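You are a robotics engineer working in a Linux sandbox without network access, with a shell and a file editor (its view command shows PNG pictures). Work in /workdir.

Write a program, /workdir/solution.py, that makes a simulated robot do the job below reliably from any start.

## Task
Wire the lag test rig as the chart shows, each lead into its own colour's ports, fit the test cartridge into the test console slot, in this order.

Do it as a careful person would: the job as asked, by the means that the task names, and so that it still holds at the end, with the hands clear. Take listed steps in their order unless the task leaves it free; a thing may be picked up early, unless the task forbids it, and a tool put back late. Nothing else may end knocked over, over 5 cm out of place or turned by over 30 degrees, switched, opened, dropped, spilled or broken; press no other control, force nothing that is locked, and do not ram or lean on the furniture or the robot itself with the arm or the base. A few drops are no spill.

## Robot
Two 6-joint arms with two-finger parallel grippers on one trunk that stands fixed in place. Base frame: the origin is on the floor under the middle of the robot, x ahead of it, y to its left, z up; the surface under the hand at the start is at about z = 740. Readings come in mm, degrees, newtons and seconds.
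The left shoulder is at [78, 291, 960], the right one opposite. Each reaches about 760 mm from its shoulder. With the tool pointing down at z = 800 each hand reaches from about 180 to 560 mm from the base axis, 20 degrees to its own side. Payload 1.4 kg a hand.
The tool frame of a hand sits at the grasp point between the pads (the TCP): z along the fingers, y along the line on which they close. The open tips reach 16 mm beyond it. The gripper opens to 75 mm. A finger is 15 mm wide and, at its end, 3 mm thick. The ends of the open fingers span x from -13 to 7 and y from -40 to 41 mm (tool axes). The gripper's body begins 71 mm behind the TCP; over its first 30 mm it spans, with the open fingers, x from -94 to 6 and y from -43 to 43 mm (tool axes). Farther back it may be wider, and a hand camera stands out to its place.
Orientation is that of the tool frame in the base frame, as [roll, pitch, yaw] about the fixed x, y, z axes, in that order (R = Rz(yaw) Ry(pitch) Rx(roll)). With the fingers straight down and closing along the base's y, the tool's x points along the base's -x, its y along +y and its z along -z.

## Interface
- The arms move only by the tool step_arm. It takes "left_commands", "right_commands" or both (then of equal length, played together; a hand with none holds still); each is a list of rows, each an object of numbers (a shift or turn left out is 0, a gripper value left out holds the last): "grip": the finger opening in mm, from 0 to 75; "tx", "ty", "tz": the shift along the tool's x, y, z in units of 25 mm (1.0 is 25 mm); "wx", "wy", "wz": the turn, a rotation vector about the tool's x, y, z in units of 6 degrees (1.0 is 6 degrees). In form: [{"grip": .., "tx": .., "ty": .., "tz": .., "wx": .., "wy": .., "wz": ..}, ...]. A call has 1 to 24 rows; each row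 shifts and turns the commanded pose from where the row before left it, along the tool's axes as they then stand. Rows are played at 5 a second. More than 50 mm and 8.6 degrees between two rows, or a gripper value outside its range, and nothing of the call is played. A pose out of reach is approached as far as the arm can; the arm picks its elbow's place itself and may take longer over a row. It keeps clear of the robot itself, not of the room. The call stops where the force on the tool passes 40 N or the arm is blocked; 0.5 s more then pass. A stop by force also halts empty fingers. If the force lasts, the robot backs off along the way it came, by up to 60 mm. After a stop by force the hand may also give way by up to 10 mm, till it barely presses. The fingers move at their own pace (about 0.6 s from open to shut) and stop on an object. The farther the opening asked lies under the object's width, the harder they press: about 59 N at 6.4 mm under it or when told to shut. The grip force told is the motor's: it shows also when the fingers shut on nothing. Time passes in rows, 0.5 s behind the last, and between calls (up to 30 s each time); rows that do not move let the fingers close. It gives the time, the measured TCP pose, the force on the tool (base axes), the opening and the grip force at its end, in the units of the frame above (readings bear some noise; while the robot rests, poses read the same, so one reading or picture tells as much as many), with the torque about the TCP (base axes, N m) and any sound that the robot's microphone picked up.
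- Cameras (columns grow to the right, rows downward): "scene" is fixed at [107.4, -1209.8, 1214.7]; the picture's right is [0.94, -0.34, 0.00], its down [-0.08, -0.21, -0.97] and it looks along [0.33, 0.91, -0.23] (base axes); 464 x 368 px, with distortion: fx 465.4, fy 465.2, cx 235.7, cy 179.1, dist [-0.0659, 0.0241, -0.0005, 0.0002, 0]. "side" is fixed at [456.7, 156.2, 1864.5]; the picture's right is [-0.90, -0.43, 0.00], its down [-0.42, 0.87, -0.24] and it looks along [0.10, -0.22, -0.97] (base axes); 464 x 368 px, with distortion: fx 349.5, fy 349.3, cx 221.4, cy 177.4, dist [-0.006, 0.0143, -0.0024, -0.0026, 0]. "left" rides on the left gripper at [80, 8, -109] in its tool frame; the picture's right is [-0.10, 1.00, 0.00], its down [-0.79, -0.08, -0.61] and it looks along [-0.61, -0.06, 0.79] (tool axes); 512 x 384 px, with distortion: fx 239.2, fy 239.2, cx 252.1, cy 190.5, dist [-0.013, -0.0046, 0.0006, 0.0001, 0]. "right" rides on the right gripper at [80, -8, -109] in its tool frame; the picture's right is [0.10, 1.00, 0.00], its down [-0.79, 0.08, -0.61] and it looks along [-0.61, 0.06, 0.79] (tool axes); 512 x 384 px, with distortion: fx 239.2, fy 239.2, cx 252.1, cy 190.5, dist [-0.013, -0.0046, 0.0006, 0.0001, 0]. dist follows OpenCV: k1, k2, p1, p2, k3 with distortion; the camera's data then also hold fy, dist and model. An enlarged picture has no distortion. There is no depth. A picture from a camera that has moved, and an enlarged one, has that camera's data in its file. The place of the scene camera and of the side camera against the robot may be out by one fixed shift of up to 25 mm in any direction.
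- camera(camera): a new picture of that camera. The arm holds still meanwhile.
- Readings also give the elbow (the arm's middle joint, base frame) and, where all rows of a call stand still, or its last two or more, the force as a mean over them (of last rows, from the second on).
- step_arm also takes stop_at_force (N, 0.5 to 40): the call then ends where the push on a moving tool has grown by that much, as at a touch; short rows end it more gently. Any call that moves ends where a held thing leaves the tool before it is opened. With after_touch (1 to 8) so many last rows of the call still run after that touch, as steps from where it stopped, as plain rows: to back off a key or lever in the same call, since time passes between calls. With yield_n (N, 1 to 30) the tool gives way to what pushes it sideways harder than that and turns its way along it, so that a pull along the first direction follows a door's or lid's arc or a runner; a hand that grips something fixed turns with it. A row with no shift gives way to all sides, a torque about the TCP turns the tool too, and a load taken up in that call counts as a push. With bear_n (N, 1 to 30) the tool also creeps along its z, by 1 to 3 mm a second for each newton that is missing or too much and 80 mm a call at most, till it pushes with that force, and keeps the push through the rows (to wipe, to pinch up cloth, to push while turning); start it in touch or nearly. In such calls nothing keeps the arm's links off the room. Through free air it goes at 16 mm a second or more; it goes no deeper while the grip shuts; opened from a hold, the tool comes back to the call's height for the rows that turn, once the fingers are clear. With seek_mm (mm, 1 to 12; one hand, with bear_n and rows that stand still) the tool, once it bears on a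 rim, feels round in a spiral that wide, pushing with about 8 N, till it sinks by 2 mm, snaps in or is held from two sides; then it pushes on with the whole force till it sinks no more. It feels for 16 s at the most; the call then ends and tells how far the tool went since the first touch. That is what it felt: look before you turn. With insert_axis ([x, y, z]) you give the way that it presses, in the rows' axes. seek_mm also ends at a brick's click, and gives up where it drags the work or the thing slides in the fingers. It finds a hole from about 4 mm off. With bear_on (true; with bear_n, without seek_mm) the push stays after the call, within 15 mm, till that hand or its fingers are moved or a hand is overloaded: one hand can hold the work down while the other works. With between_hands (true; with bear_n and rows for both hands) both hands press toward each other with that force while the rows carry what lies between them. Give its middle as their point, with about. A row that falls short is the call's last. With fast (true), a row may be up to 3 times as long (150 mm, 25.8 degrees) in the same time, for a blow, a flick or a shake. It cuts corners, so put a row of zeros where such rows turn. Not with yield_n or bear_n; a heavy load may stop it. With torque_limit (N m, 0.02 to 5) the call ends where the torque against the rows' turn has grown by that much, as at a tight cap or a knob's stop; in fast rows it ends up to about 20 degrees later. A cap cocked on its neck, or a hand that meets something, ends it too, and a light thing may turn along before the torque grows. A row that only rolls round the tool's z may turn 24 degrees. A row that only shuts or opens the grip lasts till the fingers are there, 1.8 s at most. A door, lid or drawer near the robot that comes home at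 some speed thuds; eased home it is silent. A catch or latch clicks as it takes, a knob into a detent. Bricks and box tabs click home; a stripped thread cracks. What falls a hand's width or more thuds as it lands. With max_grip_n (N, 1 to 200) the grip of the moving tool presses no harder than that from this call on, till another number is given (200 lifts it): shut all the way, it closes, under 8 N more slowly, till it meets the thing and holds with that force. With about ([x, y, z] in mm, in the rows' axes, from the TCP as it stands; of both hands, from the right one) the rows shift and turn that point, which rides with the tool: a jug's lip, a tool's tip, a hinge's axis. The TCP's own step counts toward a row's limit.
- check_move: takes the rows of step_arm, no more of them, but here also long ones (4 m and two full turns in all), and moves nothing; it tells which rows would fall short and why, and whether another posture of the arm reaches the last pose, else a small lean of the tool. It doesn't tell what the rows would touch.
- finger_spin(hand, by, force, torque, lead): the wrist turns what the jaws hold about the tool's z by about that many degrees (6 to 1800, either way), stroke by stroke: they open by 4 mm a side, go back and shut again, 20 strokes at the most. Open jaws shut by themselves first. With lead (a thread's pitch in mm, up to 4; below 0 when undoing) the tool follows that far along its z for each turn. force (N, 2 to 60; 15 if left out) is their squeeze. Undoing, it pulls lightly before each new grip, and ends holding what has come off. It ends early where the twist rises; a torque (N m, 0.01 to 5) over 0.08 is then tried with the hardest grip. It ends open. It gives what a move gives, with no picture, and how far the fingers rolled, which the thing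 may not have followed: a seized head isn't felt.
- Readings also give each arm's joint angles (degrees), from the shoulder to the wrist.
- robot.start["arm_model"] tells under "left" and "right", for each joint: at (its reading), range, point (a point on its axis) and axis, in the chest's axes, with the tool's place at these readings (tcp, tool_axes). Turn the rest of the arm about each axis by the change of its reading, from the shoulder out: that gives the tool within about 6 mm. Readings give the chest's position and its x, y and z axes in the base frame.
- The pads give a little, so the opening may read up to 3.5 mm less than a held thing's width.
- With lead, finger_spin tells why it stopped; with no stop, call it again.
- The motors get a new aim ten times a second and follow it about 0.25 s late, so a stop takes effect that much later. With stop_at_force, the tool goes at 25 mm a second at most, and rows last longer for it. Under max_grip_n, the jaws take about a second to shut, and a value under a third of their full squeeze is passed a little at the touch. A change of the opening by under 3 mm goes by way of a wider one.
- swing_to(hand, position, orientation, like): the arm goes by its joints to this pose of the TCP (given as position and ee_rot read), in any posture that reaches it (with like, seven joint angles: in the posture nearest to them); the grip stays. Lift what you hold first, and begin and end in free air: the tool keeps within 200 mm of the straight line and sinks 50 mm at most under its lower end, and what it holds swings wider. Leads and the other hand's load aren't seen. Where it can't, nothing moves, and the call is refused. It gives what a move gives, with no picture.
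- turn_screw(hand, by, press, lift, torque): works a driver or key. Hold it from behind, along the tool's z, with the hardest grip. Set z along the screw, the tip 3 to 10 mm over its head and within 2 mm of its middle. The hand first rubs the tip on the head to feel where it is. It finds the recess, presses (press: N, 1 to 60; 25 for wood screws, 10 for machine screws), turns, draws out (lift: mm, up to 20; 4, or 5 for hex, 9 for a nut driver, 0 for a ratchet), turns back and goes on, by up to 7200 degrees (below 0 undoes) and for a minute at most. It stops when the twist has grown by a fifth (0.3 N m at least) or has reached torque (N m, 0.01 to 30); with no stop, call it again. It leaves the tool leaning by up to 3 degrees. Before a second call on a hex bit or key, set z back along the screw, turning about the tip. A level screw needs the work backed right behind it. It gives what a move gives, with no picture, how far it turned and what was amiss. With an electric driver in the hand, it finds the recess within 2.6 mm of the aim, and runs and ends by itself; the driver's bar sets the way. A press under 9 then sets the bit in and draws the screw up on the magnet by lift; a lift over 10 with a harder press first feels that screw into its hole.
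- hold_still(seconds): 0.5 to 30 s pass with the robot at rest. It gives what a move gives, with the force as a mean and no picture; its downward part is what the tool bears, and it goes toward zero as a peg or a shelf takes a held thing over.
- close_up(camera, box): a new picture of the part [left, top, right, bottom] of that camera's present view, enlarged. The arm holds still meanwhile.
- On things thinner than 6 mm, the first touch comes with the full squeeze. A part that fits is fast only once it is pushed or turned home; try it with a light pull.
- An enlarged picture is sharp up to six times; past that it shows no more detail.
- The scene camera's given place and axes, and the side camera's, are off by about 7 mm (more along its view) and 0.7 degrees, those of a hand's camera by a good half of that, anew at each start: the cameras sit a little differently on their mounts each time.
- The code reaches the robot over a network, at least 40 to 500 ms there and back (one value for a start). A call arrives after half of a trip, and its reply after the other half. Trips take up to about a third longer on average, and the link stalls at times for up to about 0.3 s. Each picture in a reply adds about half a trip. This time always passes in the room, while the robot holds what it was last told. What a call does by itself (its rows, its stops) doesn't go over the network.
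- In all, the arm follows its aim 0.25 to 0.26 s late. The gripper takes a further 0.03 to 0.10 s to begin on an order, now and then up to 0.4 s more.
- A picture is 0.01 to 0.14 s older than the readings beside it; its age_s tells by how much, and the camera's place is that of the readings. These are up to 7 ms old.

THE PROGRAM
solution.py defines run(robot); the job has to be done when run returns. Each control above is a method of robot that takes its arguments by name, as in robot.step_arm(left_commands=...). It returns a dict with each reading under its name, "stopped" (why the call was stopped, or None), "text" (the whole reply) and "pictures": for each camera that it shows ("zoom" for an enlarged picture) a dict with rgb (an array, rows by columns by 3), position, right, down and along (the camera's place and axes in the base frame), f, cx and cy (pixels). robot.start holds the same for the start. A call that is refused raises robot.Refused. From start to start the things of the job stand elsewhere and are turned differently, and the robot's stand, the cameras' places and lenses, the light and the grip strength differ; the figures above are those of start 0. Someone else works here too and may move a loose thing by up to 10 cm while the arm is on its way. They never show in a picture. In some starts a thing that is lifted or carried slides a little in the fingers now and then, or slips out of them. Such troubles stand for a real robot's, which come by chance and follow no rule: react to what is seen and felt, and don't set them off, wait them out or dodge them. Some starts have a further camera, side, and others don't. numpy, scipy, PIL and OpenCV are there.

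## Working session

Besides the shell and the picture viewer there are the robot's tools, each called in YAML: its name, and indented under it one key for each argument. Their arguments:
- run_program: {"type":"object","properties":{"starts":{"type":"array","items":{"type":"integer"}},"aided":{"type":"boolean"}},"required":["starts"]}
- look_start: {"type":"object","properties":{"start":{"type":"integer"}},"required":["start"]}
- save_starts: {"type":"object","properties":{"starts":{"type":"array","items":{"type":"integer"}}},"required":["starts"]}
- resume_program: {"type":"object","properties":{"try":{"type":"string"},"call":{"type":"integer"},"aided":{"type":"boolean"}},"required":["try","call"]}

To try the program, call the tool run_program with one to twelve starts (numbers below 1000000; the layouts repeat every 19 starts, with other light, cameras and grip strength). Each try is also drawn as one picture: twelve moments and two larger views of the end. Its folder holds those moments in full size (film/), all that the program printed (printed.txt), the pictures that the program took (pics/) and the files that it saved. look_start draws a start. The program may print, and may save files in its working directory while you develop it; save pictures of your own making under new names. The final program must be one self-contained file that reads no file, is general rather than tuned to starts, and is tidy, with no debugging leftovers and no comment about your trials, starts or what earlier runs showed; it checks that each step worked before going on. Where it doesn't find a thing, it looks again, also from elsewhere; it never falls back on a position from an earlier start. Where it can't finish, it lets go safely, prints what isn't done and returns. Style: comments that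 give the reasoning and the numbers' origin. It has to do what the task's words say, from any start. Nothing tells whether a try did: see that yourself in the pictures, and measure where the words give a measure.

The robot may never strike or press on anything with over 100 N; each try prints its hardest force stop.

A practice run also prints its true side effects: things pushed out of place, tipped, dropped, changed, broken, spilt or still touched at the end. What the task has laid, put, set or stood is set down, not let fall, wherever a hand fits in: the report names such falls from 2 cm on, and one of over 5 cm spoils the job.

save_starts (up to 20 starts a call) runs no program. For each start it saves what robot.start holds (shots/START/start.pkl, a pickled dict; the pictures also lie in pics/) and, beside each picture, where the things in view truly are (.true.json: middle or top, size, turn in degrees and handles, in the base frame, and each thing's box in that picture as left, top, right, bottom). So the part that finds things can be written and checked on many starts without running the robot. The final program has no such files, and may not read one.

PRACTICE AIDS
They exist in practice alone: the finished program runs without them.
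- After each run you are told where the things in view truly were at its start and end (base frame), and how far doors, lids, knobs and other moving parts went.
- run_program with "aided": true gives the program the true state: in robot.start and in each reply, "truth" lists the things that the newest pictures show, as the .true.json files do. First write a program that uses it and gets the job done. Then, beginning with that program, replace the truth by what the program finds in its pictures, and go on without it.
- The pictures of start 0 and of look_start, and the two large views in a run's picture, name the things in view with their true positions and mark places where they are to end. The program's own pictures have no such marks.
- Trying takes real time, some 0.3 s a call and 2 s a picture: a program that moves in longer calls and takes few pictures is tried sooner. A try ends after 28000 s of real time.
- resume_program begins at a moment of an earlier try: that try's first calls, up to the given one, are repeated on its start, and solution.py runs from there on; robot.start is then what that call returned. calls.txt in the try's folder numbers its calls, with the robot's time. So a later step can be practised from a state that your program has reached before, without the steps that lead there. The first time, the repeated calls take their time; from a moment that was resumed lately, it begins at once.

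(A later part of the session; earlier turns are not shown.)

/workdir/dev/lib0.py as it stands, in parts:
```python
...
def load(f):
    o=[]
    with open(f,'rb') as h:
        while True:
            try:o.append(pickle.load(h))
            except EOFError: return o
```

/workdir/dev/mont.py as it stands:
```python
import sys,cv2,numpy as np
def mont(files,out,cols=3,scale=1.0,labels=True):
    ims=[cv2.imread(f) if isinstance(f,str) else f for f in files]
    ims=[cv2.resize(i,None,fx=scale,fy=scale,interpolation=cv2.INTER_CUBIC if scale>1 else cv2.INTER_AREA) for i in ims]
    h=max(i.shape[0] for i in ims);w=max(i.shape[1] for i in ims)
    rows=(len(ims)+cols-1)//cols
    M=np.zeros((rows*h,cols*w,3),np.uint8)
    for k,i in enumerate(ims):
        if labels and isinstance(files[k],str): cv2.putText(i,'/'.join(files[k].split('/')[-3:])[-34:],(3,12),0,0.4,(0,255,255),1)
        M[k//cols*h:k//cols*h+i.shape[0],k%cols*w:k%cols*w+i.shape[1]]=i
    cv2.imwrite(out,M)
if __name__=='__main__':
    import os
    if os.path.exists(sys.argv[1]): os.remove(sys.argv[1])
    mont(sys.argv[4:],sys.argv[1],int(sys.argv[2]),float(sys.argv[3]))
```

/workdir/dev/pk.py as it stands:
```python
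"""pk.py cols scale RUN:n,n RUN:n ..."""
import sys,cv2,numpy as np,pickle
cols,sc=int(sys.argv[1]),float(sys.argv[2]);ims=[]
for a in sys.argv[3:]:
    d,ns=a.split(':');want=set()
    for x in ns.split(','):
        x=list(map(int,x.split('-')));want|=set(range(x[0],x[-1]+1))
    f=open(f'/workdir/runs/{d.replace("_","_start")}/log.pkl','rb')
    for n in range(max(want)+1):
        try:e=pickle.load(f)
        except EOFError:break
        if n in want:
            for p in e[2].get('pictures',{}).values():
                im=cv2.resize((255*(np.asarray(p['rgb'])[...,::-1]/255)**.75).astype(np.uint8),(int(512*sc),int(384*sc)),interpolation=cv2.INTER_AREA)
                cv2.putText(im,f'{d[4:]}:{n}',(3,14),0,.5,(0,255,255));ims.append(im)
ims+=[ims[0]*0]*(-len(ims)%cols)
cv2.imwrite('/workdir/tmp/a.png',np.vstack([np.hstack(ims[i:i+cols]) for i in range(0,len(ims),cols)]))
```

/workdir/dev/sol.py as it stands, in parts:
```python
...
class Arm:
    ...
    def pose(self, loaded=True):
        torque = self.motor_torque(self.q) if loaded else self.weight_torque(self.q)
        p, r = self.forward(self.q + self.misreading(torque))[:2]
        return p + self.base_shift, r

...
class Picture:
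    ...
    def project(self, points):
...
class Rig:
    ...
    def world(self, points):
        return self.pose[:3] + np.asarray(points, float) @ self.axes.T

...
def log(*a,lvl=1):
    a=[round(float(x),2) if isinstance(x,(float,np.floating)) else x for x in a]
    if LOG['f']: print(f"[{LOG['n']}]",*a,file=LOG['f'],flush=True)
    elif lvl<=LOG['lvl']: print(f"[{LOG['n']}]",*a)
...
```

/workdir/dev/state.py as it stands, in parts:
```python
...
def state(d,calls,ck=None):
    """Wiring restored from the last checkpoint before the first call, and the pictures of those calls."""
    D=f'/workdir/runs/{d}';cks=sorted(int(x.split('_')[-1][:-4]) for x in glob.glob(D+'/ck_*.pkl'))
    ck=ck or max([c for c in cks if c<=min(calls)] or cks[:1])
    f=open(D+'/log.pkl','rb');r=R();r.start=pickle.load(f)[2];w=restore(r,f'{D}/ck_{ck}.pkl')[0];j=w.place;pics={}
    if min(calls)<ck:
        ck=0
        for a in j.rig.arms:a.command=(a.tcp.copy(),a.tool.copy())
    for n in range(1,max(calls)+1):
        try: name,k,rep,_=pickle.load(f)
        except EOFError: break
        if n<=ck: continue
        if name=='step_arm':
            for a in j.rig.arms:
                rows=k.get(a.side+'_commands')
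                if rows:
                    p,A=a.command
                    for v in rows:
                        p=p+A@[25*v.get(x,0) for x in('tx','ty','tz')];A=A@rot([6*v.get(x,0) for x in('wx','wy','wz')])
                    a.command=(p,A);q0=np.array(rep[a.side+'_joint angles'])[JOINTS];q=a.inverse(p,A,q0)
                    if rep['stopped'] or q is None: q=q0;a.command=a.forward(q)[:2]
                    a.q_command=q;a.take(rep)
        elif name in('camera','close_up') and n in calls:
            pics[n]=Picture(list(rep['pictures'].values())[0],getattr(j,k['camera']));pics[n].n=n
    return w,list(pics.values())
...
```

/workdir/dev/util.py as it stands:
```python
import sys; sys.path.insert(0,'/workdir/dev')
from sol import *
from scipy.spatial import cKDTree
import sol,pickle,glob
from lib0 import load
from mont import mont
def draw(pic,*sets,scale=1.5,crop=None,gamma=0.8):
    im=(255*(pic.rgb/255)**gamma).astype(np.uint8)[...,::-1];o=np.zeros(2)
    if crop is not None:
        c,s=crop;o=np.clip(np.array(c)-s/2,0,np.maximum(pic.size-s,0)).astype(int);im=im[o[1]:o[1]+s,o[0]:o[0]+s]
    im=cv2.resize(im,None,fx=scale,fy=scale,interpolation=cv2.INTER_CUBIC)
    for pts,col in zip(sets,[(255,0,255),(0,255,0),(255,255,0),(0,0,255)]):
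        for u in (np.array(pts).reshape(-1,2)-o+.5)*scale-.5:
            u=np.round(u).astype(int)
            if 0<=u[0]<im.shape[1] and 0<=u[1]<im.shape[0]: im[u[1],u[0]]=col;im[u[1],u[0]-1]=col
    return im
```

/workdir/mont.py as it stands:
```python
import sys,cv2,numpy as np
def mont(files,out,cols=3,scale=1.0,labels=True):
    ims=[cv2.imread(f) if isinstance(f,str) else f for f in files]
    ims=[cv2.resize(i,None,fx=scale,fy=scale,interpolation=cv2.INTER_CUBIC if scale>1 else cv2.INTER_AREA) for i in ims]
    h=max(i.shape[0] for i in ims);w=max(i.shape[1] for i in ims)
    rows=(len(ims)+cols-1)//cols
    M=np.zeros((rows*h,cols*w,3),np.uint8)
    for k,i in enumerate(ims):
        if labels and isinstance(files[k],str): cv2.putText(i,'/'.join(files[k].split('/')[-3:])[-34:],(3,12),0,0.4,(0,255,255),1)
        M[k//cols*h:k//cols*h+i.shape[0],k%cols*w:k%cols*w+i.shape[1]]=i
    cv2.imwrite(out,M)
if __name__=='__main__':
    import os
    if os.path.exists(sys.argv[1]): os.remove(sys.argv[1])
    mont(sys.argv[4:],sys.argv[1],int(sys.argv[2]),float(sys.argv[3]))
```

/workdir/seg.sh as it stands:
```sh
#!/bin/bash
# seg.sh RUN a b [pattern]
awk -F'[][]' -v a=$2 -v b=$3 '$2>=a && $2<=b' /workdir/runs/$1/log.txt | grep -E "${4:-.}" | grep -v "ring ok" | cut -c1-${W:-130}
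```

run_program:
  starts: [40,41,54,55,56,43,46,58,63,50,45,51]

```text
start 40: the program ran to its end; ended at 193 s after 83 calls; force stops 5, the hardest at 63 N; side effects: rig cart is still touched; picture: runs/023_start40/film.png
truly, at the start (base frame, mm): yellow lead middle [367.0, 194.0, 743.0]; yellow plug middle [479.0, 217.0, 746.0], turned -90.0 degrees; yellow plug middle [479.0, 171.0, 746.0], turned -90.0 degrees; white lead middle [403.0, 440.0, 738.0]; white plug middle [508.0, 393.0, 746.0], turned -126.0 degrees; white plug middle [480.0, 356.0, 746.0], turned -127.0 degrees; green lead middle [329.0, 43.0, 743.0]; green plug middle [443.0, 33.0, 746.0], turned -106.0 degrees; green plug middle [430.0, -11.0, 746.0], turned -106.0 degrees; blue lead middle [305.0, 133.0, 743.0]; blue plug middle [419.0, 130.0, 746.0], turned -103.0 degrees; blue plug middle [409.0, 85.0, 746.0], turned -103.0 degrees; red lead middle [357.0, -122.0, 744.0]; red plug middle [454.0, -65.0, 746.0], turned -71.0 degrees; red plug middle [469.0, -108.0, 746.0], turned -71.0 degrees; black lead middle [411.0, -368.0, 743.0]
truly, at the end (base frame, mm): yellow lead middle [367.0, 194.0, 743.0]; yellow plug middle [479.0, 217.0, 746.0], turned -90.0 degrees; yellow plug middle [479.0, 171.0, 746.0], turned -90.0 degrees; white lead middle [403.0, 440.0, 738.0]; white plug middle [508.0, 393.0, 746.0], turned -126.0 degrees; white plug middle [480.0, 356.0, 746.0], turned -127.0 degrees; green lead middle [329.0, 43.0, 743.0]; green plug middle [443.0, 33.0, 746.0], turned -106.0 degrees; green plug middle [430.0, -11.0, 746.0], turned -106.0 degrees; blue lead middle [305.0, 133.0, 743.0]; blue plug middle [419.0, 130.0, 746.0], turned -103.0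 degrees; blue plug middle [409.0, 85.0, 746.0], turned -103.0 degrees; red lead middle [357.0, -122.0, 744.0]; red plug middle [454.0, -65.0, 746.0], turned -71.0 degrees; red plug middle [469.0, -108.0, 746.0], turned -71.0 degrees; black lead middle [411.0, -368.0, 743.0]
stand_aside: left arm: stopped in row 17 (left hand): the force on the tool passed its limit at 53 N (the readings are from after the stop); the commanded pose is now the measured one
stand_aside: left arm: stopped in row 20 (left hand): the force on the tool passed its limit at 61 N (the readings are from after the stop); the commanded pose is now the measured one
stand_aside: left arm: stopped in row 18 (left hand): the force on the tool passed its limit at 56 N (the readings are from after the stop); the commanded pose is now the measured one
stand_aside: left arm: stopped in row 19 (left hand): the force on the tool passed its limit at 63 N (the readings are from after the stop); the commanded pose is now the measured one
set_down: left arm: stopped in row 18 (left hand): the force on the tool passed its limit at 58 N (the readings are from after the stop); the commanded pose is now the measured one
Not done: the yellow plug in port 1 from the left; the white plug in port 2 from the left; the yellow plug in port 3 from the left; the white plug in port 4 from the left; the green plug in port 5 from the left; the blue plug in port 6 from the left; the red plug in port 7 from the left; the green plug in port 8 from the left; the blue plug in port 9 from the left; the red plug in port 10 from the left; the black plug in port 11 from the left; the purple plug in port 12 from the left; the black plug in port 13 from the left; the purple plug in port 14 from the left; the cartridge in its slot

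start 41: the program ran to its end; ended at 912 s after 595 calls; force stops 0; side effects: none; picture: runs/023_start41/film.png
truly, at the start (base frame, mm): yellow lead middle [322.0, 145.0, 743.0]; yellow plug middle [418.0, 207.0, 746.0], turned -69.0 degrees; yellow plug middle [435.0, 164.0, 746.0], turned -69.0 degrees; white lead middle [349.0, 359.0, 743.0]; white plug middle [455.0, 316.0, 746.0], turned -124.0 degrees; white plug middle [429.0, 278.0, 746.0], turned -124.0 degrees; green lead middle [350.0, -4.0, 744.0]; green plug middle [461.0, 12.0, 746.0], turned -89.0 degrees; green plug middle [463.0, -32.0, 746.0], turned -94.0 degrees; blue lead middle [398.0, 37.0, 743.0]; blue plug middle [496.0, 97.0, 746.0], turned -70.0 degrees; blue plug middle [511.0, 52.0, 746.0], turned -71.0 degrees; red lead middle [391.0, -86.0, 743.0]; red plug middle [503.0, -64.0, 746.0], turned -91.0 degrees; red plug middle [502.0, -110.0, 746.0], turned -91.0 degrees; black lead middle [386.0, -292.0, 743.0]
truly, at the end (base frame, mm): yellow lead middle [441.0, 260.0, 757.0]; yellow plug middle [548.0, 338.0, 770.0], turned -90.0 degrees; yellow plug middle [548.0, 203.0, 770.0], turned -90.0 degrees; white lead middle [441.0, 245.0, 756.0]; white plug middle [547.0, 302.0, 770.0], turned -91.0 degrees; white plug middle [548.0, 169.0, 770.0], turned -90.0 degrees; green lead middle [441.0, 41.0, 757.0]; green plug middle [547.0, 119.0, 770.0], turned -89.0 degrees; green plug middle [548.0, -19.0, 770.0], turned -90.0 degrees; blue lead middle [444.0, 24.0, 757.0]; blue plug middle [548.0, 85.0, 770.0], turned -90.0 degrees; blue plug middle [547.0, -53.0, 770.0], turned -91.0 degrees; red lead middle [440.0, -17.0, 757.0]; red plug middle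 [548.0, 51.0, 770.0], turned -90.0 degrees; red plug middle [548.0, -87.0, 770.0], turned -90.0 degrees; black lead middle [439.0, -206.0, 756.0]
All leads are wired and the cartridge is fitted.

start 54: the program ran to its end; ended at 1135 s after 688 calls; force stops 0; side effects: none; picture: runs/023_start54/film.png
truly, at the start (base frame, mm): yellow lead middle [341.0, 240.0, 743.0]; yellow plug middle [450.0, 276.0, 746.0], turned -83.0 degrees; yellow plug middle [455.0, 230.0, 746.0], turned -83.0 degrees; white lead middle [307.0, 316.0, 743.0]; white plug middle [414.0, 356.0, 746.0], turned -81.0 degrees; white plug middle [421.0, 310.0, 746.0], turned -81.0 degrees; green lead middle [256.0, 15.0, 743.0]; green plug middle [358.0, 67.0, 746.0], turned -74.0 degrees; green plug middle [371.0, 20.0, 746.0], turned -76.0 degrees; blue lead middle [330.0, 167.0, 743.0]; blue plug middle [443.0, 183.0, 746.0], turned -93.0 degrees; blue plug middle [441.0, 137.0, 746.0], turned -93.0 degrees; red lead middle [346.0, 71.0, 743.0]; red plug middle [459.0, 55.0, 746.0], turned -110.0 degrees; red plug middle [444.0, 12.0, 746.0], turned -110.0 degrees; black lead middle [281.0, -234.0, 743.0]
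truly, at the end (base frame, mm): yellow lead middle [392.0, 309.0, 757.0]; yellow plug middle [498.0, 388.0, 770.0], turned -90.0 degrees; yellow plug middle [498.0, 253.0, 770.0], turned -90.0 degrees; white lead middle [391.0, 292.0, 756.0]; white plug middle [498.0, 352.0, 770.0], turned -91.0 degrees; white plug middle [498.0, 219.0, 770.0], turned -90.0 degrees; green lead middle [409.0, 79.0, 767.0]; green plug middle [498.0, 169.0, 770.0], turned 90.0 degrees; green plug middle [498.0, 31.0, 770.0], turned -90.0 degrees; blue lead middle [393.0, 61.0, 765.0]; blue plug middle [498.0, 135.0, 770.0], turned -89.0 degrees; blue plug middle [497.0, -3.0, 770.0], turned -91.0 degrees; red lead middle [390.0, 29.0, 755.0]; red plug middle [497.0, 101.0, 770.0], turned -90.0 degrees; red plug middle [498.0, -37.0, 770.0], turned -90.0 degrees; black lead middle [401.0, -177.0, 759.0]
next_plug: right arm: stopped in row 11 (right hand): the arm was blocked; the commanded pose is now the measured one
next_plug: another lead has come up with the plug
All leads are wired and the cartridge is fitted.

start 55: the program ran to its end; ended at 1057 s after 584 calls; force stops 0; side effects: none; picture: runs/023_start55/film.png
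truly, at the start (base frame, mm): yellow lead middle [272.0, 215.0, 743.0]; yellow plug middle [387.0, 215.0, 746.0], turned -102.0 degrees; yellow plug middle [377.0, 170.0, 746.0], turned -102.0 degrees; white lead middle [306.0, 324.0, 743.0]; white plug middle [418.0, 301.0, 746.0], turned -113.0 degrees; white plug middle [400.0, 259.0, 746.0], turned -113.0 degrees; green lead middle [332.0, -66.0, 743.0]; green plug middle [416.0, 12.0, 746.0], turned -58.0 degrees; green plug middle [440.0, -28.0, 746.0], turned -60.0 degrees; blue lead middle [273.0, 41.0, 743.0]; blue plug middle [364.0, 109.0, 746.0], turned -65.0 degrees; blue plug middle [384.0, 68.0, 746.0], turned -65.0 degrees; red lead middle [278.0, -122.0, 744.0]; red plug middle [369.0, -53.0, 746.0], turned -60.0 degrees; red plug middle [388.0, -93.0, 746.0], turned -65.0 degrees; black lead middle [329.0, -196.0, 747.0]
truly, at the end (base frame, mm): yellow lead middle [391.0, 265.0, 757.0]; yellow plug middle [498.0, 338.0, 770.0], turned -90.0 degrees; yellow plug middle [498.0, 203.0, 770.0], turned -90.0 degrees; white lead middle [392.0, 248.0, 755.0]; white plug middle [498.0, 302.0, 770.0], turned -90.0 degrees; white plug middle [498.0, 169.0, 770.0], turned -90.0 degrees; green lead middle [392.0, 40.0, 755.0]; green plug middle [498.0, 119.0, 770.0], turned -89.0 degrees; green plug middle [498.0, -19.0, 770.0], turned -90.0 degrees; blue lead middle [392.0, 26.0, 758.0]; blue plug middle [498.0, 85.0, 770.0], turned -91.0 degrees; blue plug middle [498.0, -53.0, 770.0], turned -90.0 degrees; red lead middle [392.0, -28.0, 756.0]; red plug middle [498.0, 51.0, 770.0], turned -90.0 degrees; red plug middle [498.0, -87.0, 770.0], turned -90.0 degrees; black lead middle [398.0, -205.0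, 760.0]
next_plug: right arm: stopped in row 7 (right hand): the held thing left the tool; the commanded pose is now the measured one
All leads are wired and the cartridge is fitted.

start 56: the program ran to its end; ended at 165 s after 85 calls; force stops 5, the hardest at 53 N; side effects: rig cart is still touched; picture: runs/023_start56/film.png
truly, at the start (base frame, mm): yellow lead middle [394.0, 154.0, 743.0]; yellow plug middle [500.0, 197.0, 746.0], turned -79.0 degrees; yellow plug middle [508.0, 152.0, 746.0], turned -79.0 degrees; white lead middle [383.0, 333.0, 743.0]; white plug middle [500.0, 323.0, 746.0], turned -124.0 degrees; white plug middle [474.0, 286.0, 746.0], turned -124.0 degrees; green lead middle [357.0, -3.0, 744.0]; green plug middle [466.0, 8.0, 746.0], turned -97.0 degrees; green plug middle [472.0, -34.0, 746.0], turned -96.0 degrees; blue lead middle [361.0, 52.0, 744.0]; blue plug middle [474.0, 100.0, 746.0], turned -75.0 degrees; blue plug middle [463.0, 62.0, 746.0], turned -66.0 degrees; red lead middle [314.0, -128.0, 743.0]; red plug middle [415.0, -75.0, 746.0], turned -74.0 degrees; red plug middle [428.0, -119.0, 746.0], turned -74.0 degrees; black lead middle [387.0, -323.0, 743.0]
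truly, at the end (base frame, mm): yellow lead middle [394.0, 154.0, 743.0]; yellow plug middle [500.0, 197.0, 746.0], turned -79.0 degrees; yellow plug middle [508.0, 152.0, 746.0], turned -79.0 degrees; white lead middle [383.0, 333.0, 743.0]; white plug middle [500.0, 323.0, 746.0], turned -124.0 degrees; white plug middle [474.0, 286.0, 746.0], turned -124.0 degrees; green lead middle [357.0, -3.0, 744.0]; green plug middle [466.0, 8.0, 746.0], turned -97.0 degrees; green plug middle [472.0, -34.0, 746.0], turned -96.0 degrees; blue lead middle [361.0, 52.0, 744.0]; blue plug middle [474.0, 100.0, 746.0], turned -75.0 degrees; blue plug middle [463.0, 62.0, 746.0], turned -66.0 degrees; red lead middle [314.0, -128.0, 743.0]; red plug middle [415.0, -75.0, 746.0], turned -74.0 degrees; red plug middle [428.0, -119.0, 746.0], turned -74.0 degrees; black lead middle [387.0, -323.0, 743.0]
stand_aside: left arm: stopped in row 9 (left hand): the force on the tool passed its limit at 48 N (the readings are from after the stop); the commanded pose is now the measured one
stand_aside: left arm: stopped in row 21 (left hand): the force on the tool passed its limit at 49 N (the readings are from after the stop); the commanded pose is now the measured one
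stand_aside: left arm: stopped in row 20 (left hand): the force on the tool passed its limit at 49 N (the readings are from after the stop); the commanded pose is now the measured one
stand_aside: left arm: stopped in row 20 (left hand): the force on the tool passed its limit at 53 N (the readings are from after the stop); the commanded pose is now the measured one
set_down: left arm: stopped in row 20 (left hand): the force on the tool passed its limit at 50 N (the readings are from after the stop); the commanded pose is now the measured one
Not done: the yellow plug in port 1 from the left; the white plug in port 2 from the left; the yellow plug in port 3 from the left; the white plug in port 4 from the left; the green plug in port 5 from the left; the blue plug in port 6 from the left; the red plug in port 7 from the left; the green plug in port 8 from the left; the blue plug in port 9 from the left; the red plug in port 10 from the left; the black plug in port 11 from the left; the purple plug in port 12 from the left; the black plug in port 13 from the left; the purple plug in port 14 from the left; the cartridge in its slot

start 43: the program ran to its end; ended at 1038 s after 652 calls; force stops 0; side effects: none; picture: runs/023_start43/film.png
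truly, at the start (base frame, mm): yellow lead middle [334.0, 267.0, 743.0]; yellow plug middle [448.0, 274.0, 746.0], turned -98.0 degrees; yellow plug middle [441.0, 228.0, 746.0], turned -98.0 degrees; white lead middle [371.0, 330.0, 745.0]; white plug middle [440.0, 425.0, 746.0], turned -65.0 degrees; white plug middle [459.0, 383.0, 746.0], turned -65.0 degrees; green lead middle [331.0, 36.0, 744.0]; green plug middle [430.0, 83.0, 746.0], turned -79.0 degrees; green plug middle [448.0, 45.0, 746.0], turned -77.0 degrees; blue lead middle [324.0, 176.0, 743.0]; blue plug middle [439.0, 172.0, 746.0], turned -104.0 degrees; blue plug middle [428.0, 127.0, 746.0], turned -104.0 degrees; red lead middle [350.0, 22.0, 745.0]; red plug middle [460.0, -10.0, 746.0], turned -115.0 degrees; red plug middle [442.0, -46.0, 746.0], turned -118.0 degrees; black lead middle [350.0, -284.0, 743.0]
truly, at the end (base frame, mm): yellow lead middle [394.0, 308.0, 756.0]; yellow plug middle [498.0, 388.0, 770.0], turned -90.0 degrees; yellow plug middle [498.0, 253.0, 770.0], turned -90.0 degrees; white lead middle [390.0, 286.0, 756.0]; white plug middle [498.0, 219.0, 770.0], turned -90.0 degrees; green lead middle [391.0, 90.0, 755.0]; green plug middle [497.0, 169.0, 770.0], turned -89.0 degrees; green plug middle [497.0, 31.0, 770.0], turned -90.0 degrees; blue lead middle [391.0, 75.0, 757.0]; blue plug middle [498.0, 135.0, 770.0], turned -90.0 degrees; blue plug middle [498.0, -3.0, 770.0], turned -91.0 degrees; red lead middle [391.0, 24.0, 756.0]; red plug middle [497.0, 101.0, 770.0], turned -89.0 degrees; red plug middle [498.0, -37.0, 770.0], turned -90.0 degrees; black lead middle [391.0, -170.0, 755.0]; black plug middle [498.0, -99.0, 770.0], turned -89.0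 degrees
All leads are wired and the cartridge is fitted.

start 46: the program ran to its end; ended at 1020 s after 683 calls; force stops 0; side effects: none; picture: runs/023_start46/film.png
truly, at the start (base frame, mm): yellow lead middle [370.0, 193.0, 743.0]; yellow plug middle [481.0, 219.0, 746.0], turned -88.0 degrees; yellow plug middle [482.0, 173.0, 746.0], turned -88.0 degrees; white lead middle [339.0, 310.0, 743.0]; white plug middle [447.0, 355.0, 746.0], turned -91.0 degrees; white plug middle [446.0, 309.0, 746.0], turned -91.0 degrees; green lead middle [330.0, 32.0, 743.0]; green plug middle [443.0, 19.0, 746.0], turned -108.0 degrees; green plug middle [429.0, -25.0, 746.0], turned -108.0 degrees; blue lead middle [384.0, 120.0, 743.0]; blue plug middle [497.0, 135.0, 746.0], turned -94.0 degrees; blue plug middle [494.0, 89.0, 746.0], turned -94.0 degrees; red lead middle [393.0, -138.0, 743.0]; red plug middle [479.0, -68.0, 746.0], turned -69.0 degrees; red plug middle [511.0, -116.0, 746.0], turned -66.0 degrees; black lead middle [399.0, -250.0, 743.0]
truly, at the end (base frame, mm): yellow lead middle [444.0, 253.0, 756.0]; yellow plug middle [548.0, 338.0, 770.0], turned -90.0 degrees; yellow plug middle [548.0, 203.0, 770.0], turned -90.0 degrees; white lead middle [442.0, 231.0, 756.0]; white plug middle [548.0, 302.0, 770.0], turned -91.0 degrees; white plug middle [548.0, 169.0, 770.0], turned -90.0 degrees; green lead middle [442.0, 40.0, 754.0]; green plug middle [548.0, 119.0, 770.0], turned -89.0 degrees; green plug middle [548.0, -19.0, 770.0], turned -90.0 degrees; blue lead middle [442.0, 25.0, 757.0]; blue plug middle [548.0, 85.0, 770.0], turned -89.0 degrees; blue plug middle [548.0, -53.0, 770.0], turned -90.0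 degrees; red lead middle [440.0, -21.0, 756.0]; red plug middle [548.0, 51.0, 770.0], turned -90.0 degrees; red plug middle [547.0, -87.0, 770.0], turned -90.0 degrees; black lead middle [440.0, -215.0, 759.0]
All leads are wired and the cartridge is fitted.

start 58: the program ran to its end; ended at 870 s after 539 calls; force stops 0; side effects: none; picture: runs/023_start58/film.png
truly, at the start (base frame, mm): yellow lead middle [363.0, 225.0, 743.0]; yellow plug middle [478.0, 224.0, 746.0], turned -102.0 degrees; yellow plug middle [468.0, 179.0, 746.0], turned -102.0 degrees; white lead middle [385.0, 330.0, 743.0]; white plug middle [482.0, 387.0, 746.0], turned -70.0 degrees; white plug middle [498.0, 344.0, 746.0], turned -70.0 degrees; green lead middle [308.0, 5.0, 745.0]; green plug middle [421.0, 25.0, 746.0], turned -84.0 degrees; green plug middle [418.0, -16.0, 746.0], turned -95.0 degrees; blue lead middle [390.0, 22.0, 744.0]; blue plug middle [488.0, 79.0, 746.0], turned -72.0 degrees; blue plug middle [505.0, 36.0, 746.0], turned -73.0 degrees; red lead middle [272.0, -57.0, 743.0]; red plug middle [384.0, -74.0, 746.0], turned -107.0 degrees; red plug middle [371.0, -115.0, 746.0], turned -110.0 degrees; black lead middle [252.0, -216.0, 743.0]
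truly, at the end (base frame, mm): yellow lead middle [441.0, 268.0, 757.0]; yellow plug middle [548.0, 338.0, 770.0], turned -90.0 degrees; yellow plug middle [548.0, 203.0, 770.0], turned -89.0 degrees; white lead middle [443.0, 252.0, 755.0]; white plug middle [548.0, 302.0, 770.0], turned -90.0 degrees; white plug middle [548.0, 169.0, 770.0], turned -90.0 degrees; green lead middle [441.0, 51.0, 757.0]; green plug middle [548.0, 119.0, 770.0], turned -90.0 degrees; green plug middle [548.0, -19.0, 770.0], turned -90.0 degrees; blue lead middle [441.0, 12.0, 756.0]; blue plug middle [548.0, 85.0, 770.0], turned -90.0 degrees; blue plug middle [548.0, -53.0, 770.0], turned -90.0 degrees; red lead middle [441.0, -16.0, 757.0]; red plug middle [548.0, 51.0, 770.0], turned -89.0 degrees; red plug middle [548.0, -87.0, 770.0], turned -90.0 degrees; black lead middle [439.0, -205.0, 757.0]
All leads are wired and the cartridge is fitted.

start 63: the program ran to its end; ended at 917 s after 578 calls; force stops 0; side effects: none; picture: runs/023_start63/film.png
truly, at the start (base frame, mm): yellow lead middle [351.0, 206.0, 744.0]; yellow plug middle [463.0, 223.0, 746.0], turned -92.0 degrees; yellow plug middle [463.0, 179.0, 746.0], turned -93.0 degrees; white lead middle [359.0, 258.0, 744.0]; white plug middle [468.0, 305.0, 746.0], turned -73.0 degrees; white plug middle [466.0, 266.0, 746.0], turned -70.0 degrees; green lead middle [321.0, 39.0, 743.0]; green plug middle [434.0, 25.0, 746.0], turned -109.0 degrees; green plug middle [420.0, -19.0, 746.0], turned -109.0 degrees; blue lead middle [406.0, 110.0, 743.0]; blue plug middle [518.0, 134.0, 746.0], turned -90.0 degrees; blue plug middle [518.0, 88.0, 746.0], turned -90.0 degrees; red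 lead middle [276.0, -112.0, 743.0]; red plug middle [387.0, -82.0, 746.0], turned -86.0 degrees; red plug middle [390.0, -127.0, 746.0], turned -86.0 degrees; black lead middle [293.0, -331.0, 743.0]
truly, at the end (base frame, mm): yellow lead middle [446.0, 259.0, 759.0]; yellow plug middle [548.0, 338.0, 770.0], turned -90.0 degrees; yellow plug middle [548.0, 203.0, 770.0], turned -90.0 degrees; white lead middle [444.0, 240.0, 761.0]; white plug middle [548.0, 169.0, 770.0], turned -90.0 degrees; white plug middle [548.0, 302.0, 769.0], turned 88.0 degrees; green lead middle [441.0, 44.0, 756.0]; green plug middle [548.0, 119.0, 770.0], turned -89.0 degrees; green plug middle [548.0, -19.0, 770.0], turned -91.0 degrees; blue lead middle [442.0, 28.0, 755.0]; blue plug middle [548.0, 85.0, 770.0], turned -90.0 degrees; blue plug middle [548.0, -53.0, 770.0], turned -91.0 degrees; red lead middle [440.0, -17.0, 757.0]; red plug middle [548.0, 51.0, 770.0], turned -89.0 degrees; red plug middle [547.0, -87.0, 770.0], turned -89.0 degrees; black lead middle [439.0, -211.0, 757.0]
All leads are wired and the cartridge is fitted.

start 50: the program ran to its end; ended at 1048 s after 663 calls; force stops 0; side effects: none; picture: runs/023_start50/film.png
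truly, at the start (base frame, mm): yellow lead middle [268.0, 214.0, 743.0]; yellow plug middle [377.0, 250.0, 746.0], turned -83.0 degrees; yellow plug middle [382.0, 205.0, 746.0], turned -83.0 degrees; white lead middle [259.0, 296.0, 743.0]; white plug middle [362.0, 347.0, 746.0], turned -75.0 degrees; white plug middle [373.0, 302.0, 746.0], turned -75.0 degrees; green lead middle [268.0, 95.0, 743.0]; green plug middle [381.0, 79.0, 746.0], turned -110.0 degrees; green plug middle [365.0, 35.0, 746.0], turned -110.0 degrees; blue lead middle [348.0, 143.0, 743.0]; blue plug middle [462.0, 140.0, 746.0], turned -103.0 degrees; blue plug middle [452.0, 95.0, 746.0], turned -103.0 degrees; red lead middle [284.0, -9.0, 743.0]; red plug middle [397.0, -28.0, 746.0], turned -111.0 degrees; red plug middle [380.0, -71.0, 746.0], turned -111.0 degrees; black lead middle [357.0, -341.0, 743.0]
truly, at the end (base frame, mm): yellow lead middle [393.0, 309.0, 757.0]; yellow plug middle [498.0, 388.0, 770.0], turned -90.0 degrees; yellow plug middle [498.0, 253.0, 770.0], turned -90.0 degrees; white lead middle [391.0, 291.0, 755.0]; white plug middle [498.0, 352.0, 770.0], turned -91.0 degrees; white plug middle [498.0, 219.0, 770.0], turned -90.0 degrees; green lead middle [392.0, 90.0, 757.0]; green plug middle [498.0, 169.0, 770.0], turned -90.0 degrees; green plug middle [498.0, 31.0, 770.0], turned -90.0 degrees; blue lead middle [392.0, 73.0, 756.0]; blue plug middle [498.0, 135.0, 769.0], turned -90.0 degrees; blue plug middle [498.0, -3.0, 770.0], turned -91.0 degrees; red lead middle [391.0, 33.0, 759.0]; red plug middle [498.0, 101.0, 770.0], turned -90.0 degrees; red plug middle [498.0, -37.0, 770.0], turned -90.0 degrees; black lead middle [389.0, -154.0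, 757.0]
next_plug: left arm: the robot holds the hand off
next_plug: left arm: the robot holds the hand off
next_plug: another lead has come up with the plug
All leads are wired and the cartridge is fitted.

start 45: the program ran to its end; ended at 1028 s after 686 calls; force stops 0; side effects: none; picture: runs/023_start45/film.png
truly, at the start (base frame, mm): yellow lead middle [333.0, 233.0, 744.0]; yellow plug middle [442.0, 244.0, 746.0], turned -89.0 degrees; yellow plug middle [447.0, 226.0, 746.0], turned -85.0 degrees; white lead middle [331.0, 292.0, 744.0]; white plug middle [431.0, 357.0, 746.0], turned -67.0 degrees; white plug middle [437.0, 313.0, 746.0], turned -65.0 degrees; green lead middle [296.0, 11.0, 743.0]; green plug middle [399.0, 61.0, 746.0], turned -76.0 degrees; green plug middle [411.0, 17.0, 746.0], turned -76.0 degrees; blue lead middle [383.0, 126.0, 743.0]; blue plug middle [492.0, 161.0, 746.0], turned -84.0 degrees; blue plug middle [497.0, 115.0, 746.0], turned -84.0 degrees; red lead middle [385.0, -84.0, 743.0]; red plug middle [480.0, -19.0, 746.0], turned -67.0 degrees; red plug middle [498.0, -61.0, 746.0], turned -67.0 degrees; black lead middle [335.0, -323.0, 743.0]
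truly, at the end (base frame, mm): yellow lead middle [442.0, 322.0, 754.0]; yellow plug middle [547.0, 388.0, 770.0], turned -89.0 degrees; yellow plug middle [548.0, 253.0, 770.0], turned -90.0 degrees; white lead middle [458.0, 301.0, 761.0]; white plug middle [548.0, 352.0, 770.0], turned 89.0 degrees; white plug middle [548.0, 219.0, 770.0], turned 89.0 degrees; green lead middle [442.0, 94.0, 756.0]; green plug middle [548.0, 169.0, 770.0], turned -89.0 degrees; green plug middle [548.0, 31.0, 770.0], turned -90.0 degrees; blue lead middle [442.0, 78.0, 755.0]; blue plug middle [548.0, 135.0, 770.0], turned -90.0 degrees; blue plug middle [548.0, -3.0, 770.0], turned -91.0 degrees; red lead middle [441.0, 33.0, 757.0]; red plug middle [548.0, 101.0, 770.0], turned -90.0 degrees; red plug middle [548.0, -37.0, 770.0], turned -89.0 degrees; black lead middle [438.0, -155.0, 757.0]
next_plug: another lead has come up with the plug
next_plug: another lead has come up with the plug
All leads are wired and the cartridge is fitted.

start 51: the program ran to its end; ended at 1133 s after 742 calls; force stops 0; side effects: none; picture: runs/023_start51/film.png
truly, at the start (base frame, mm): yellow lead middle [378.0, 179.0, 745.0]; yellow plug middle [466.0, 258.0, 746.0], turned -60.0 degrees; yellow plug middle [490.0, 202.0, 746.0], turned -63.0 degrees; white lead middle [327.0, 363.0, 743.0]; white plug middle [441.0, 353.0, 746.0], turned -107.0 degrees; white plug middle [428.0, 309.0, 746.0], turned -107.0 degrees; green lead middle [348.0, 22.0, 743.0]; green plug middle [455.0, 63.0, 746.0], turned -80.0 degrees; green plug middle [462.0, 18.0, 746.0], turned -80.0 degrees; blue lead middle [403.0, 188.0, 745.0]; blue plug middle [514.0, 165.0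, 747.0], turned 88.0 degrees; blue plug middle [466.0, 106.0, 746.0], turned 27.0 degrees; red lead middle [364.0, -105.0, 748.0]; red plug middle [454.0, -35.0, 746.0], turned -67.0 degrees; red plug middle [472.0, -77.0, 746.0], turned -67.0 degrees; black lead middle [372.0, -327.0, 743.0]
truly, at the end (base frame, mm): yellow lead middle [443.0, 305.0, 755.0]; yellow plug middle [547.0, 388.0, 770.0], turned -90.0 degrees; yellow plug middle [547.0, 253.0, 770.0], turned -90.0 degrees; white lead middle [441.0, 292.0, 756.0]; white plug middle [548.0, 352.0, 770.0], turned -90.0 degrees; white plug middle [548.0, 219.0, 770.0], turned -90.0 degrees; green lead middle [441.0, 95.0, 757.0]; green plug middle [548.0, 169.0, 770.0], turned -90.0 degrees; green plug middle [548.0, 31.0, 770.0], turned -90.0 degrees; blue lead middle [459.0, 90.0, 758.0]; blue plug middle [548.0, 135.0, 770.0], turned 89.0 degrees; blue plug middle [548.0, -3.0, 770.0], turned 89.0 degrees; red lead middle [441.0, 30.0, 758.0]; red plug middle [548.0, 101.0, 770.0], turned -90.0 degrees; red plug middle [547.0, -37.0, 770.0], turned -90.0 degrees; black lead middle [444.0, -168.0, 758.0]
next_plug: left arm: stopped in row 10 (left hand): the held thing left the tool; the commanded pose is now the measured one
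next_plug: left arm: stopped in row 1 (left hand): the held thing left the tool; the commanded pose is now the measured one
All leads are wired and the cartridge is fitted.
```

```bash
cd /workdir; W=250 ./seg.sh 023_start40 40 70 "aside|cartridge|took|carried|stood|STOP|resync|SOUND"; W=250 ./seg.sh 023_start56 40 64 "aside|cartridge|took|carried|stood|STOP|resync|SOUND"; cat dev/t24.py
```

```text
[44] cartridge [-193.94   25.96    0.12] -7.06 0.92 0.98
[46] aside -282.0 62.0 [0.18 5.29]
[46] aside -316.0 24.0 [ 0.18  5.29 50.65]
[53] took 15.1 [ 0.7  -0.   -0.82  0.   -0.11  0.  ]
[55] carried [-0.78 -0.28 -0.58 -0.12  0.02 -0.  ] 0.79 [0.31 0.17 0.86 0.14 0.25 0.22]
[56] STOP ['t: 116.4', "left joints allow a turn about the tool's z of: [20.0, -230.0]", 'stops so far: 1, the hardest at 53 N', 'stopped in row 17 (left hand): the force on the tool passed its limit at 53 N (the readings are from after the stop); th
[56] FAILED stand_aside left arm: stopped in row 17 (left hand): the force on the tool passed its limit at 53 N (the readings are from after the stop); the commanded pose is now the measured one
[61] resync [-1.43  0.22 -0.44 -0.21 -0.17  0.67]
[62] STOP ['t: 133.9', "left joints allow a turn about the tool's z of: [0.0, -200.0]", 'stops so far: 2, the hardest at 61 N', 'stopped in row 20 (left hand): the force on the tool passed its limit at 61 N (the readings are from after the stop); the
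[62] FAILED stand_aside left arm: stopped in row 20 (left hand): the force on the tool passed its limit at 61 N (the readings are from after the stop); the commanded pose is now the measured one
[67] resync [-0.72  1.26 -0.86  1.17 -0.81 -0.4 ]
[68] STOP ['t: 150.7', "left joints allow a turn about the tool's z of: [20.0, -230.0]", 'stops so far: 3, the hardest at 61 N', 'stopped in row 18 (left hand): the force on the tool passed its limit at 56 N (the readings are from after the stop); th
[68] FAILED stand_aside left arm: stopped in row 18 (left hand): the force on the tool passed its limit at 56 N (the readings are from after the stop); the commanded pose is now the measured one
[44] cartridge [-195.     28.46   -0.03] -2.09 0.92 0.99
[46] aside -278.0 62.0 [0.49 2.01]
[46] aside -316.0 12.0 [ 0.49  2.01 47.51]
[53] took 15.3 [-0.55  0.    1.03 -0.    0.55 -0.  ]
[55] carried [ 0.4  -0.11  0.32 -0.35  0.5   0.07] 0.72 [0.26 0.17 0.6  0.16 0.27 0.25]
[57] carried [ 0.    0.11  1.61 -0.8   0.39  0.06] 0.91 [0.19 0.17 0.5  0.11 0.23 0.25]
[58] STOP ['t: 95.7', "left joints allow a turn about the tool's z of: [30.0, -200.0]", 'stops so far: 1, the hardest at 48 N', 'stopped in row 9 (left hand): the force on the tool passed its limit at 48 N (the readings are from after the stop); the 
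[58] FAILED stand_aside left arm: stopped in row 9 (left hand): the force on the tool passed its limit at 48 N (the readings are from after the stop); the commanded pose is now the measured one
[63] resync [-1.86  0.22 -0.27  0.47 -1.86 -1.4 ]
[64] STOP ['t: 111.5', "left joints allow a turn about the tool's z of: [20.0, -230.0]", 'stops so far: 2, the hardest at 49 N', 'stopped in row 21 (left hand): the force on the tool passed its limit at 49 N (the readings are from after the stop); th
[64] FAILED stand_aside left arm: stopped in row 21 (left hand): the force on the tool passed its limit at 49 N (the readings are from after the stop); the commanded pose is now the measured one
from state import *
import sys
d=sys.argv[1];a,b=int(sys.argv[2]),int(sys.argv[3])
cm={n:qs for n,arm,q0,qs,q,rep in replay(d) if a<=n<=b}
f=open(f'/workdir/runs/{d}/log.pkl','rb');pickle.load(f)
for n in range(1,b+1):
    name,k,rep,_=pickle.load(f)
    if n>=a:
        s='left' if 'left_commands' in k or k.get('camera')=='left' else 'right'
        g=lambda x:np.array(rep.get(s+x,[0]*7))
        print(n,name[:4],rep.get('t'),g('_joint angles')[JOINTS],'cmd',cm[n][-1] if n in cm else [p.get('age_s') for p in rep['pictures'].values()],g('_wrist_force'),rep['stopped'] or '', rep['text'][:70].replace('\n',' ') if 0 else '')
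```

View /workdir/runs/023_start40/film.png

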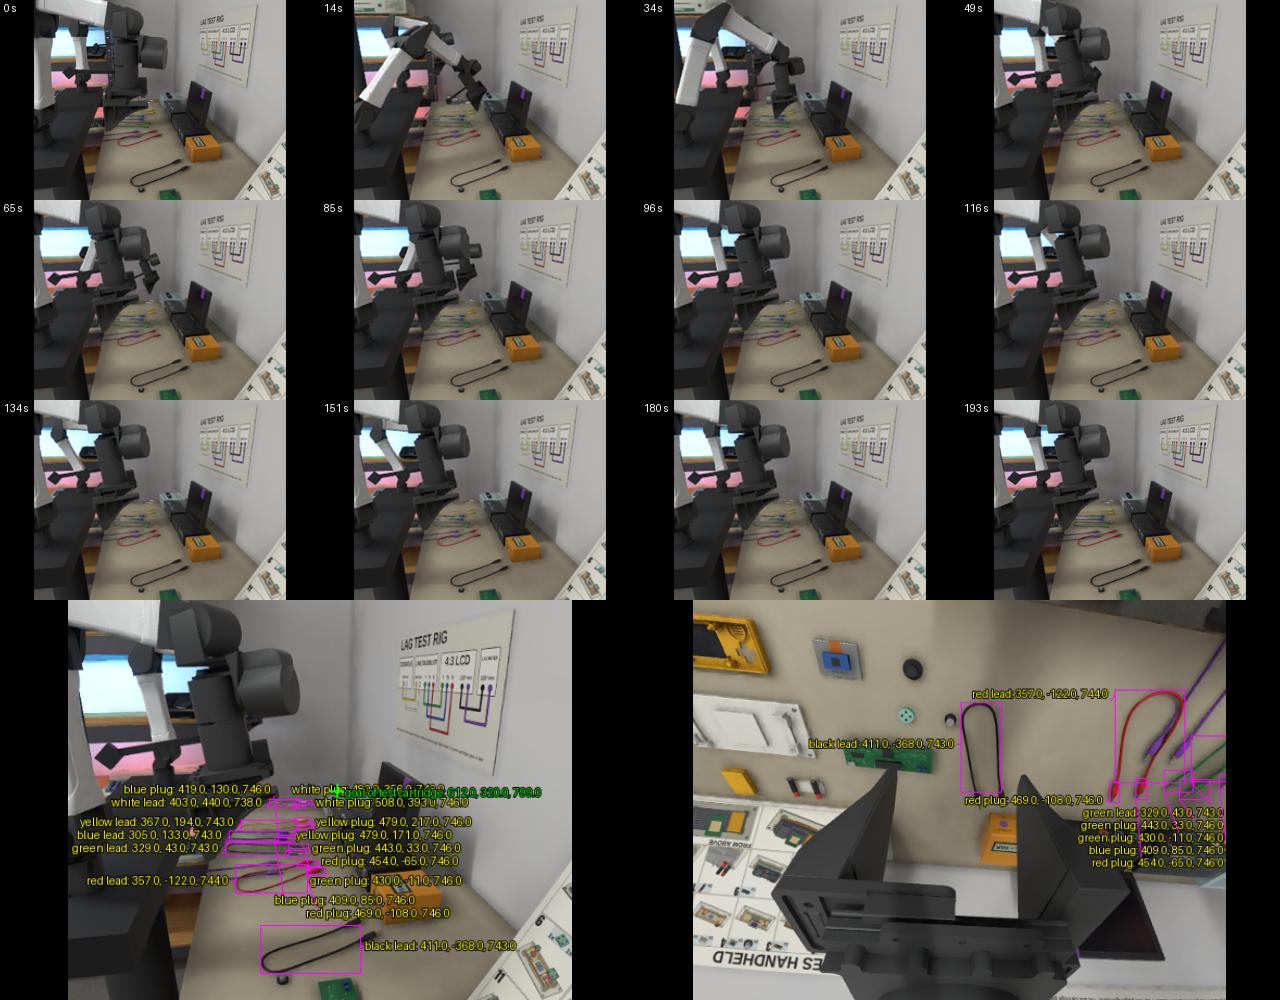

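```bash
cd /workdir/dev && cat > t40.py <<'EOF'
from state import *
for d,ns in [('023_start40',(56,62,68)),('023_start56',(56,58,64))]:
    f=open(f'/workdir/runs/{d}/log.pkl','rb');pickle.load(f)
    for n in range(1,max(ns)+1):
        name,k,rep,_=pickle.load(f)
        if n in ns: print(d,n,[rep['left_'+x] for x in('position','ee_rot','wrist_force','wrist_torque','joint angles')])
EOF
python3 t40.py; python3 pk.py 3 0.8 023_40:46,55 023_56:46,57; python3 - <<'EOF'
import cv2,numpy as np,glob
a=cv2.imread('/workdir/tmp/a.png');print(a.shape);print(sorted(glob.glob('/workdir/runs/023_start56/film/*'))[:30])
EOF
```

```text
023_start40 56 [[238.5, 343.0, 812.9], [-175.9, 1.7, 90.2], [-1.6, -2.7, -0.9], [0.78, 0.1, -0.18], [-1.2, -2.4, 0.0, 148.5, 38.0, 88.4, -91.2]]
023_start40 62 [[223.4, 341.8, 1000.4], [-176.7, 2.4, 90.1], [-3.4, -7.7, -2.2], [0.95, -0.16, 0.15], [-1.6, -20.5, 0.0, 116.3, 87.6, 87.6, -91.6]]
023_start40 68 [[227.1, 341.6, 992.1], [-178.1, 2.6, 89.4], [-3.8, -2.7, -2.8], [0.66, -0.24, -0.03], [-1.6, -21.3, 0.0, 118.6, 84.7, 87.5, -92.3]]
023_start56 56 [[228.0, 349.0, 810.6], [-176.6, 2.1, 96.3], [-4.4, -28.1, 13.2], [5.38, -0.97, 0.43], [-3.9, -4.0, 0.0, 150.6, 36.7, 87.8, -87.8]]
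023_start56 58 [[231.6, 361.4, 800.0], [-178.8, -3.6, 96.5], [0.1, -6.4, -0.5], [1.65, -0.03, 0.01], [-2.4, -1.4, 0.0, 152.9, 29.9, 93.6, -85.8]]
023_start56 64 [[248.4, 372.9, 974.8], [174.3, -8.2, 93.4], [-2.8, -4.6, -3.4], [0.49, -0.13, 0.12], [-1.5, -23.0, 0.0, 126.1, 71.4, 98.4, -88.9]]
(614, 1227, 3)
['/workdir/runs/023_start56/film/00_0s.png', '/workdir/runs/023_start56/film/01_12s.png', '/workdir/runs/023_start56/film/02_24s.png', '/workdir/runs/023_start56/film/03_43s.png', '/workdir/runs/023_start56/film/04_55s.png', '/workdir/runs/023_start56/film/05_68s.png', '/workdir/runs/023_start56/film/06_84s.png', '/workdir/runs/023_start56/film/07_98s.png', '/workdir/runs/023_start56/film/08_112s.png', '/workdir/runs/023_start56/film/09_134s.png', '/workdir/runs/023_start56/film/10_151s.png', '/workdir/runs/023_start56/film/11_165s.png']
```

View /workdir/tmp/a.png

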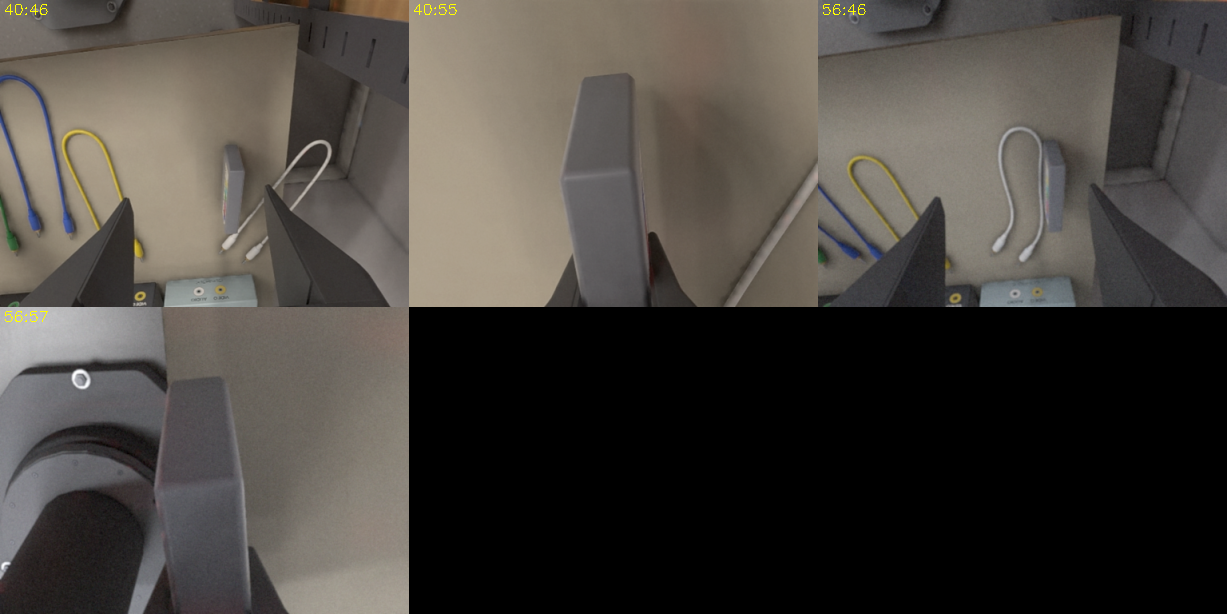

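```bash
cd /workdir/dev && cat util.py | head -40; cat > t41.py <<'EOF'
from state import *
ims=[]
for d in ['023_start41','023_start54','023_start58','023_start45','023_start55','023_start50']:
    f=open(f'/workdir/runs/{d}/log.pkl','rb');pickle.load(f);ns=[]
    for n in range(1,60):
        name,k,rep,_=pickle.load(f)
        if name=='close_up' and abs(k['box'][2]-k['box'][0]-512/1.5)<2: ns.append(n)
    w,pics=state(d,ns[:1]);p=pics[0];rig=w.rig
    im=(255*(p.rgb[...,::-1]/255)**.6).astype(np.uint8).copy()
    for x,y,c in[(-350,100,(0,0,255)),(-330,110,(0,255,0)),(-310,110,(255,0,0))]:
        u=p.project(rig.world(np.array([[x,y,z] for z in range(0,300,10)],float)))
        for a in u: cv2.circle(im,tuple(np.clip(a,-999,999).astype(int).tolist()),1,c,-1)
    cv2.putText(im,f'{d} {rig.pose[:2].round()}',(3,14),0,.5,(0,255,255));ims.append(im)
mont(ims,'/workdir/tmp/a.png',3,1)
EOF
python3 t41.py
```

```text
import sys; sys.path.insert(0,'/workdir/dev')
from sol import *
from scipy.spatial import cKDTree
import sol,pickle,glob
from lib0 import load
from mont import mont
def draw(pic,*sets,scale=1.5,crop=None,gamma=0.8):
    im=(255*(pic.rgb/255)**gamma).astype(np.uint8)[...,::-1];o=np.zeros(2)
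    if crop is not None:
        c,s=crop;o=np.clip(np.array(c)-s/2,0,np.maximum(pic.size-s,0)).astype(int);im=im[o[1]:o[1]+s,o[0]:o[0]+s]
    im=cv2.resize(im,None,fx=scale,fy=scale,interpolation=cv2.INTER_CUBIC)
    for pts,col in zip(sets,[(255,0,255),(0,255,0),(255,255,0),(0,0,255)]):
        for u in (np.array(pts).reshape(-1,2)-o+.5)*scale-.5:
            u=np.round(u).astype(int)
            if 0<=u[0]<im.shape[1] and 0<=u[1]<im.shape[0]: im[u[1],u[0]]=col;im[u[1],u[0]-1]=col
    return imTraceback (most recent call last):
  File "/workdir/dev/t41.py", line 8, in <module>
    w,pics=state(d,ns[:1]);p=pics[0];rig=w.rig
                             ~~~~^^^
IndexError: list index out of range
```

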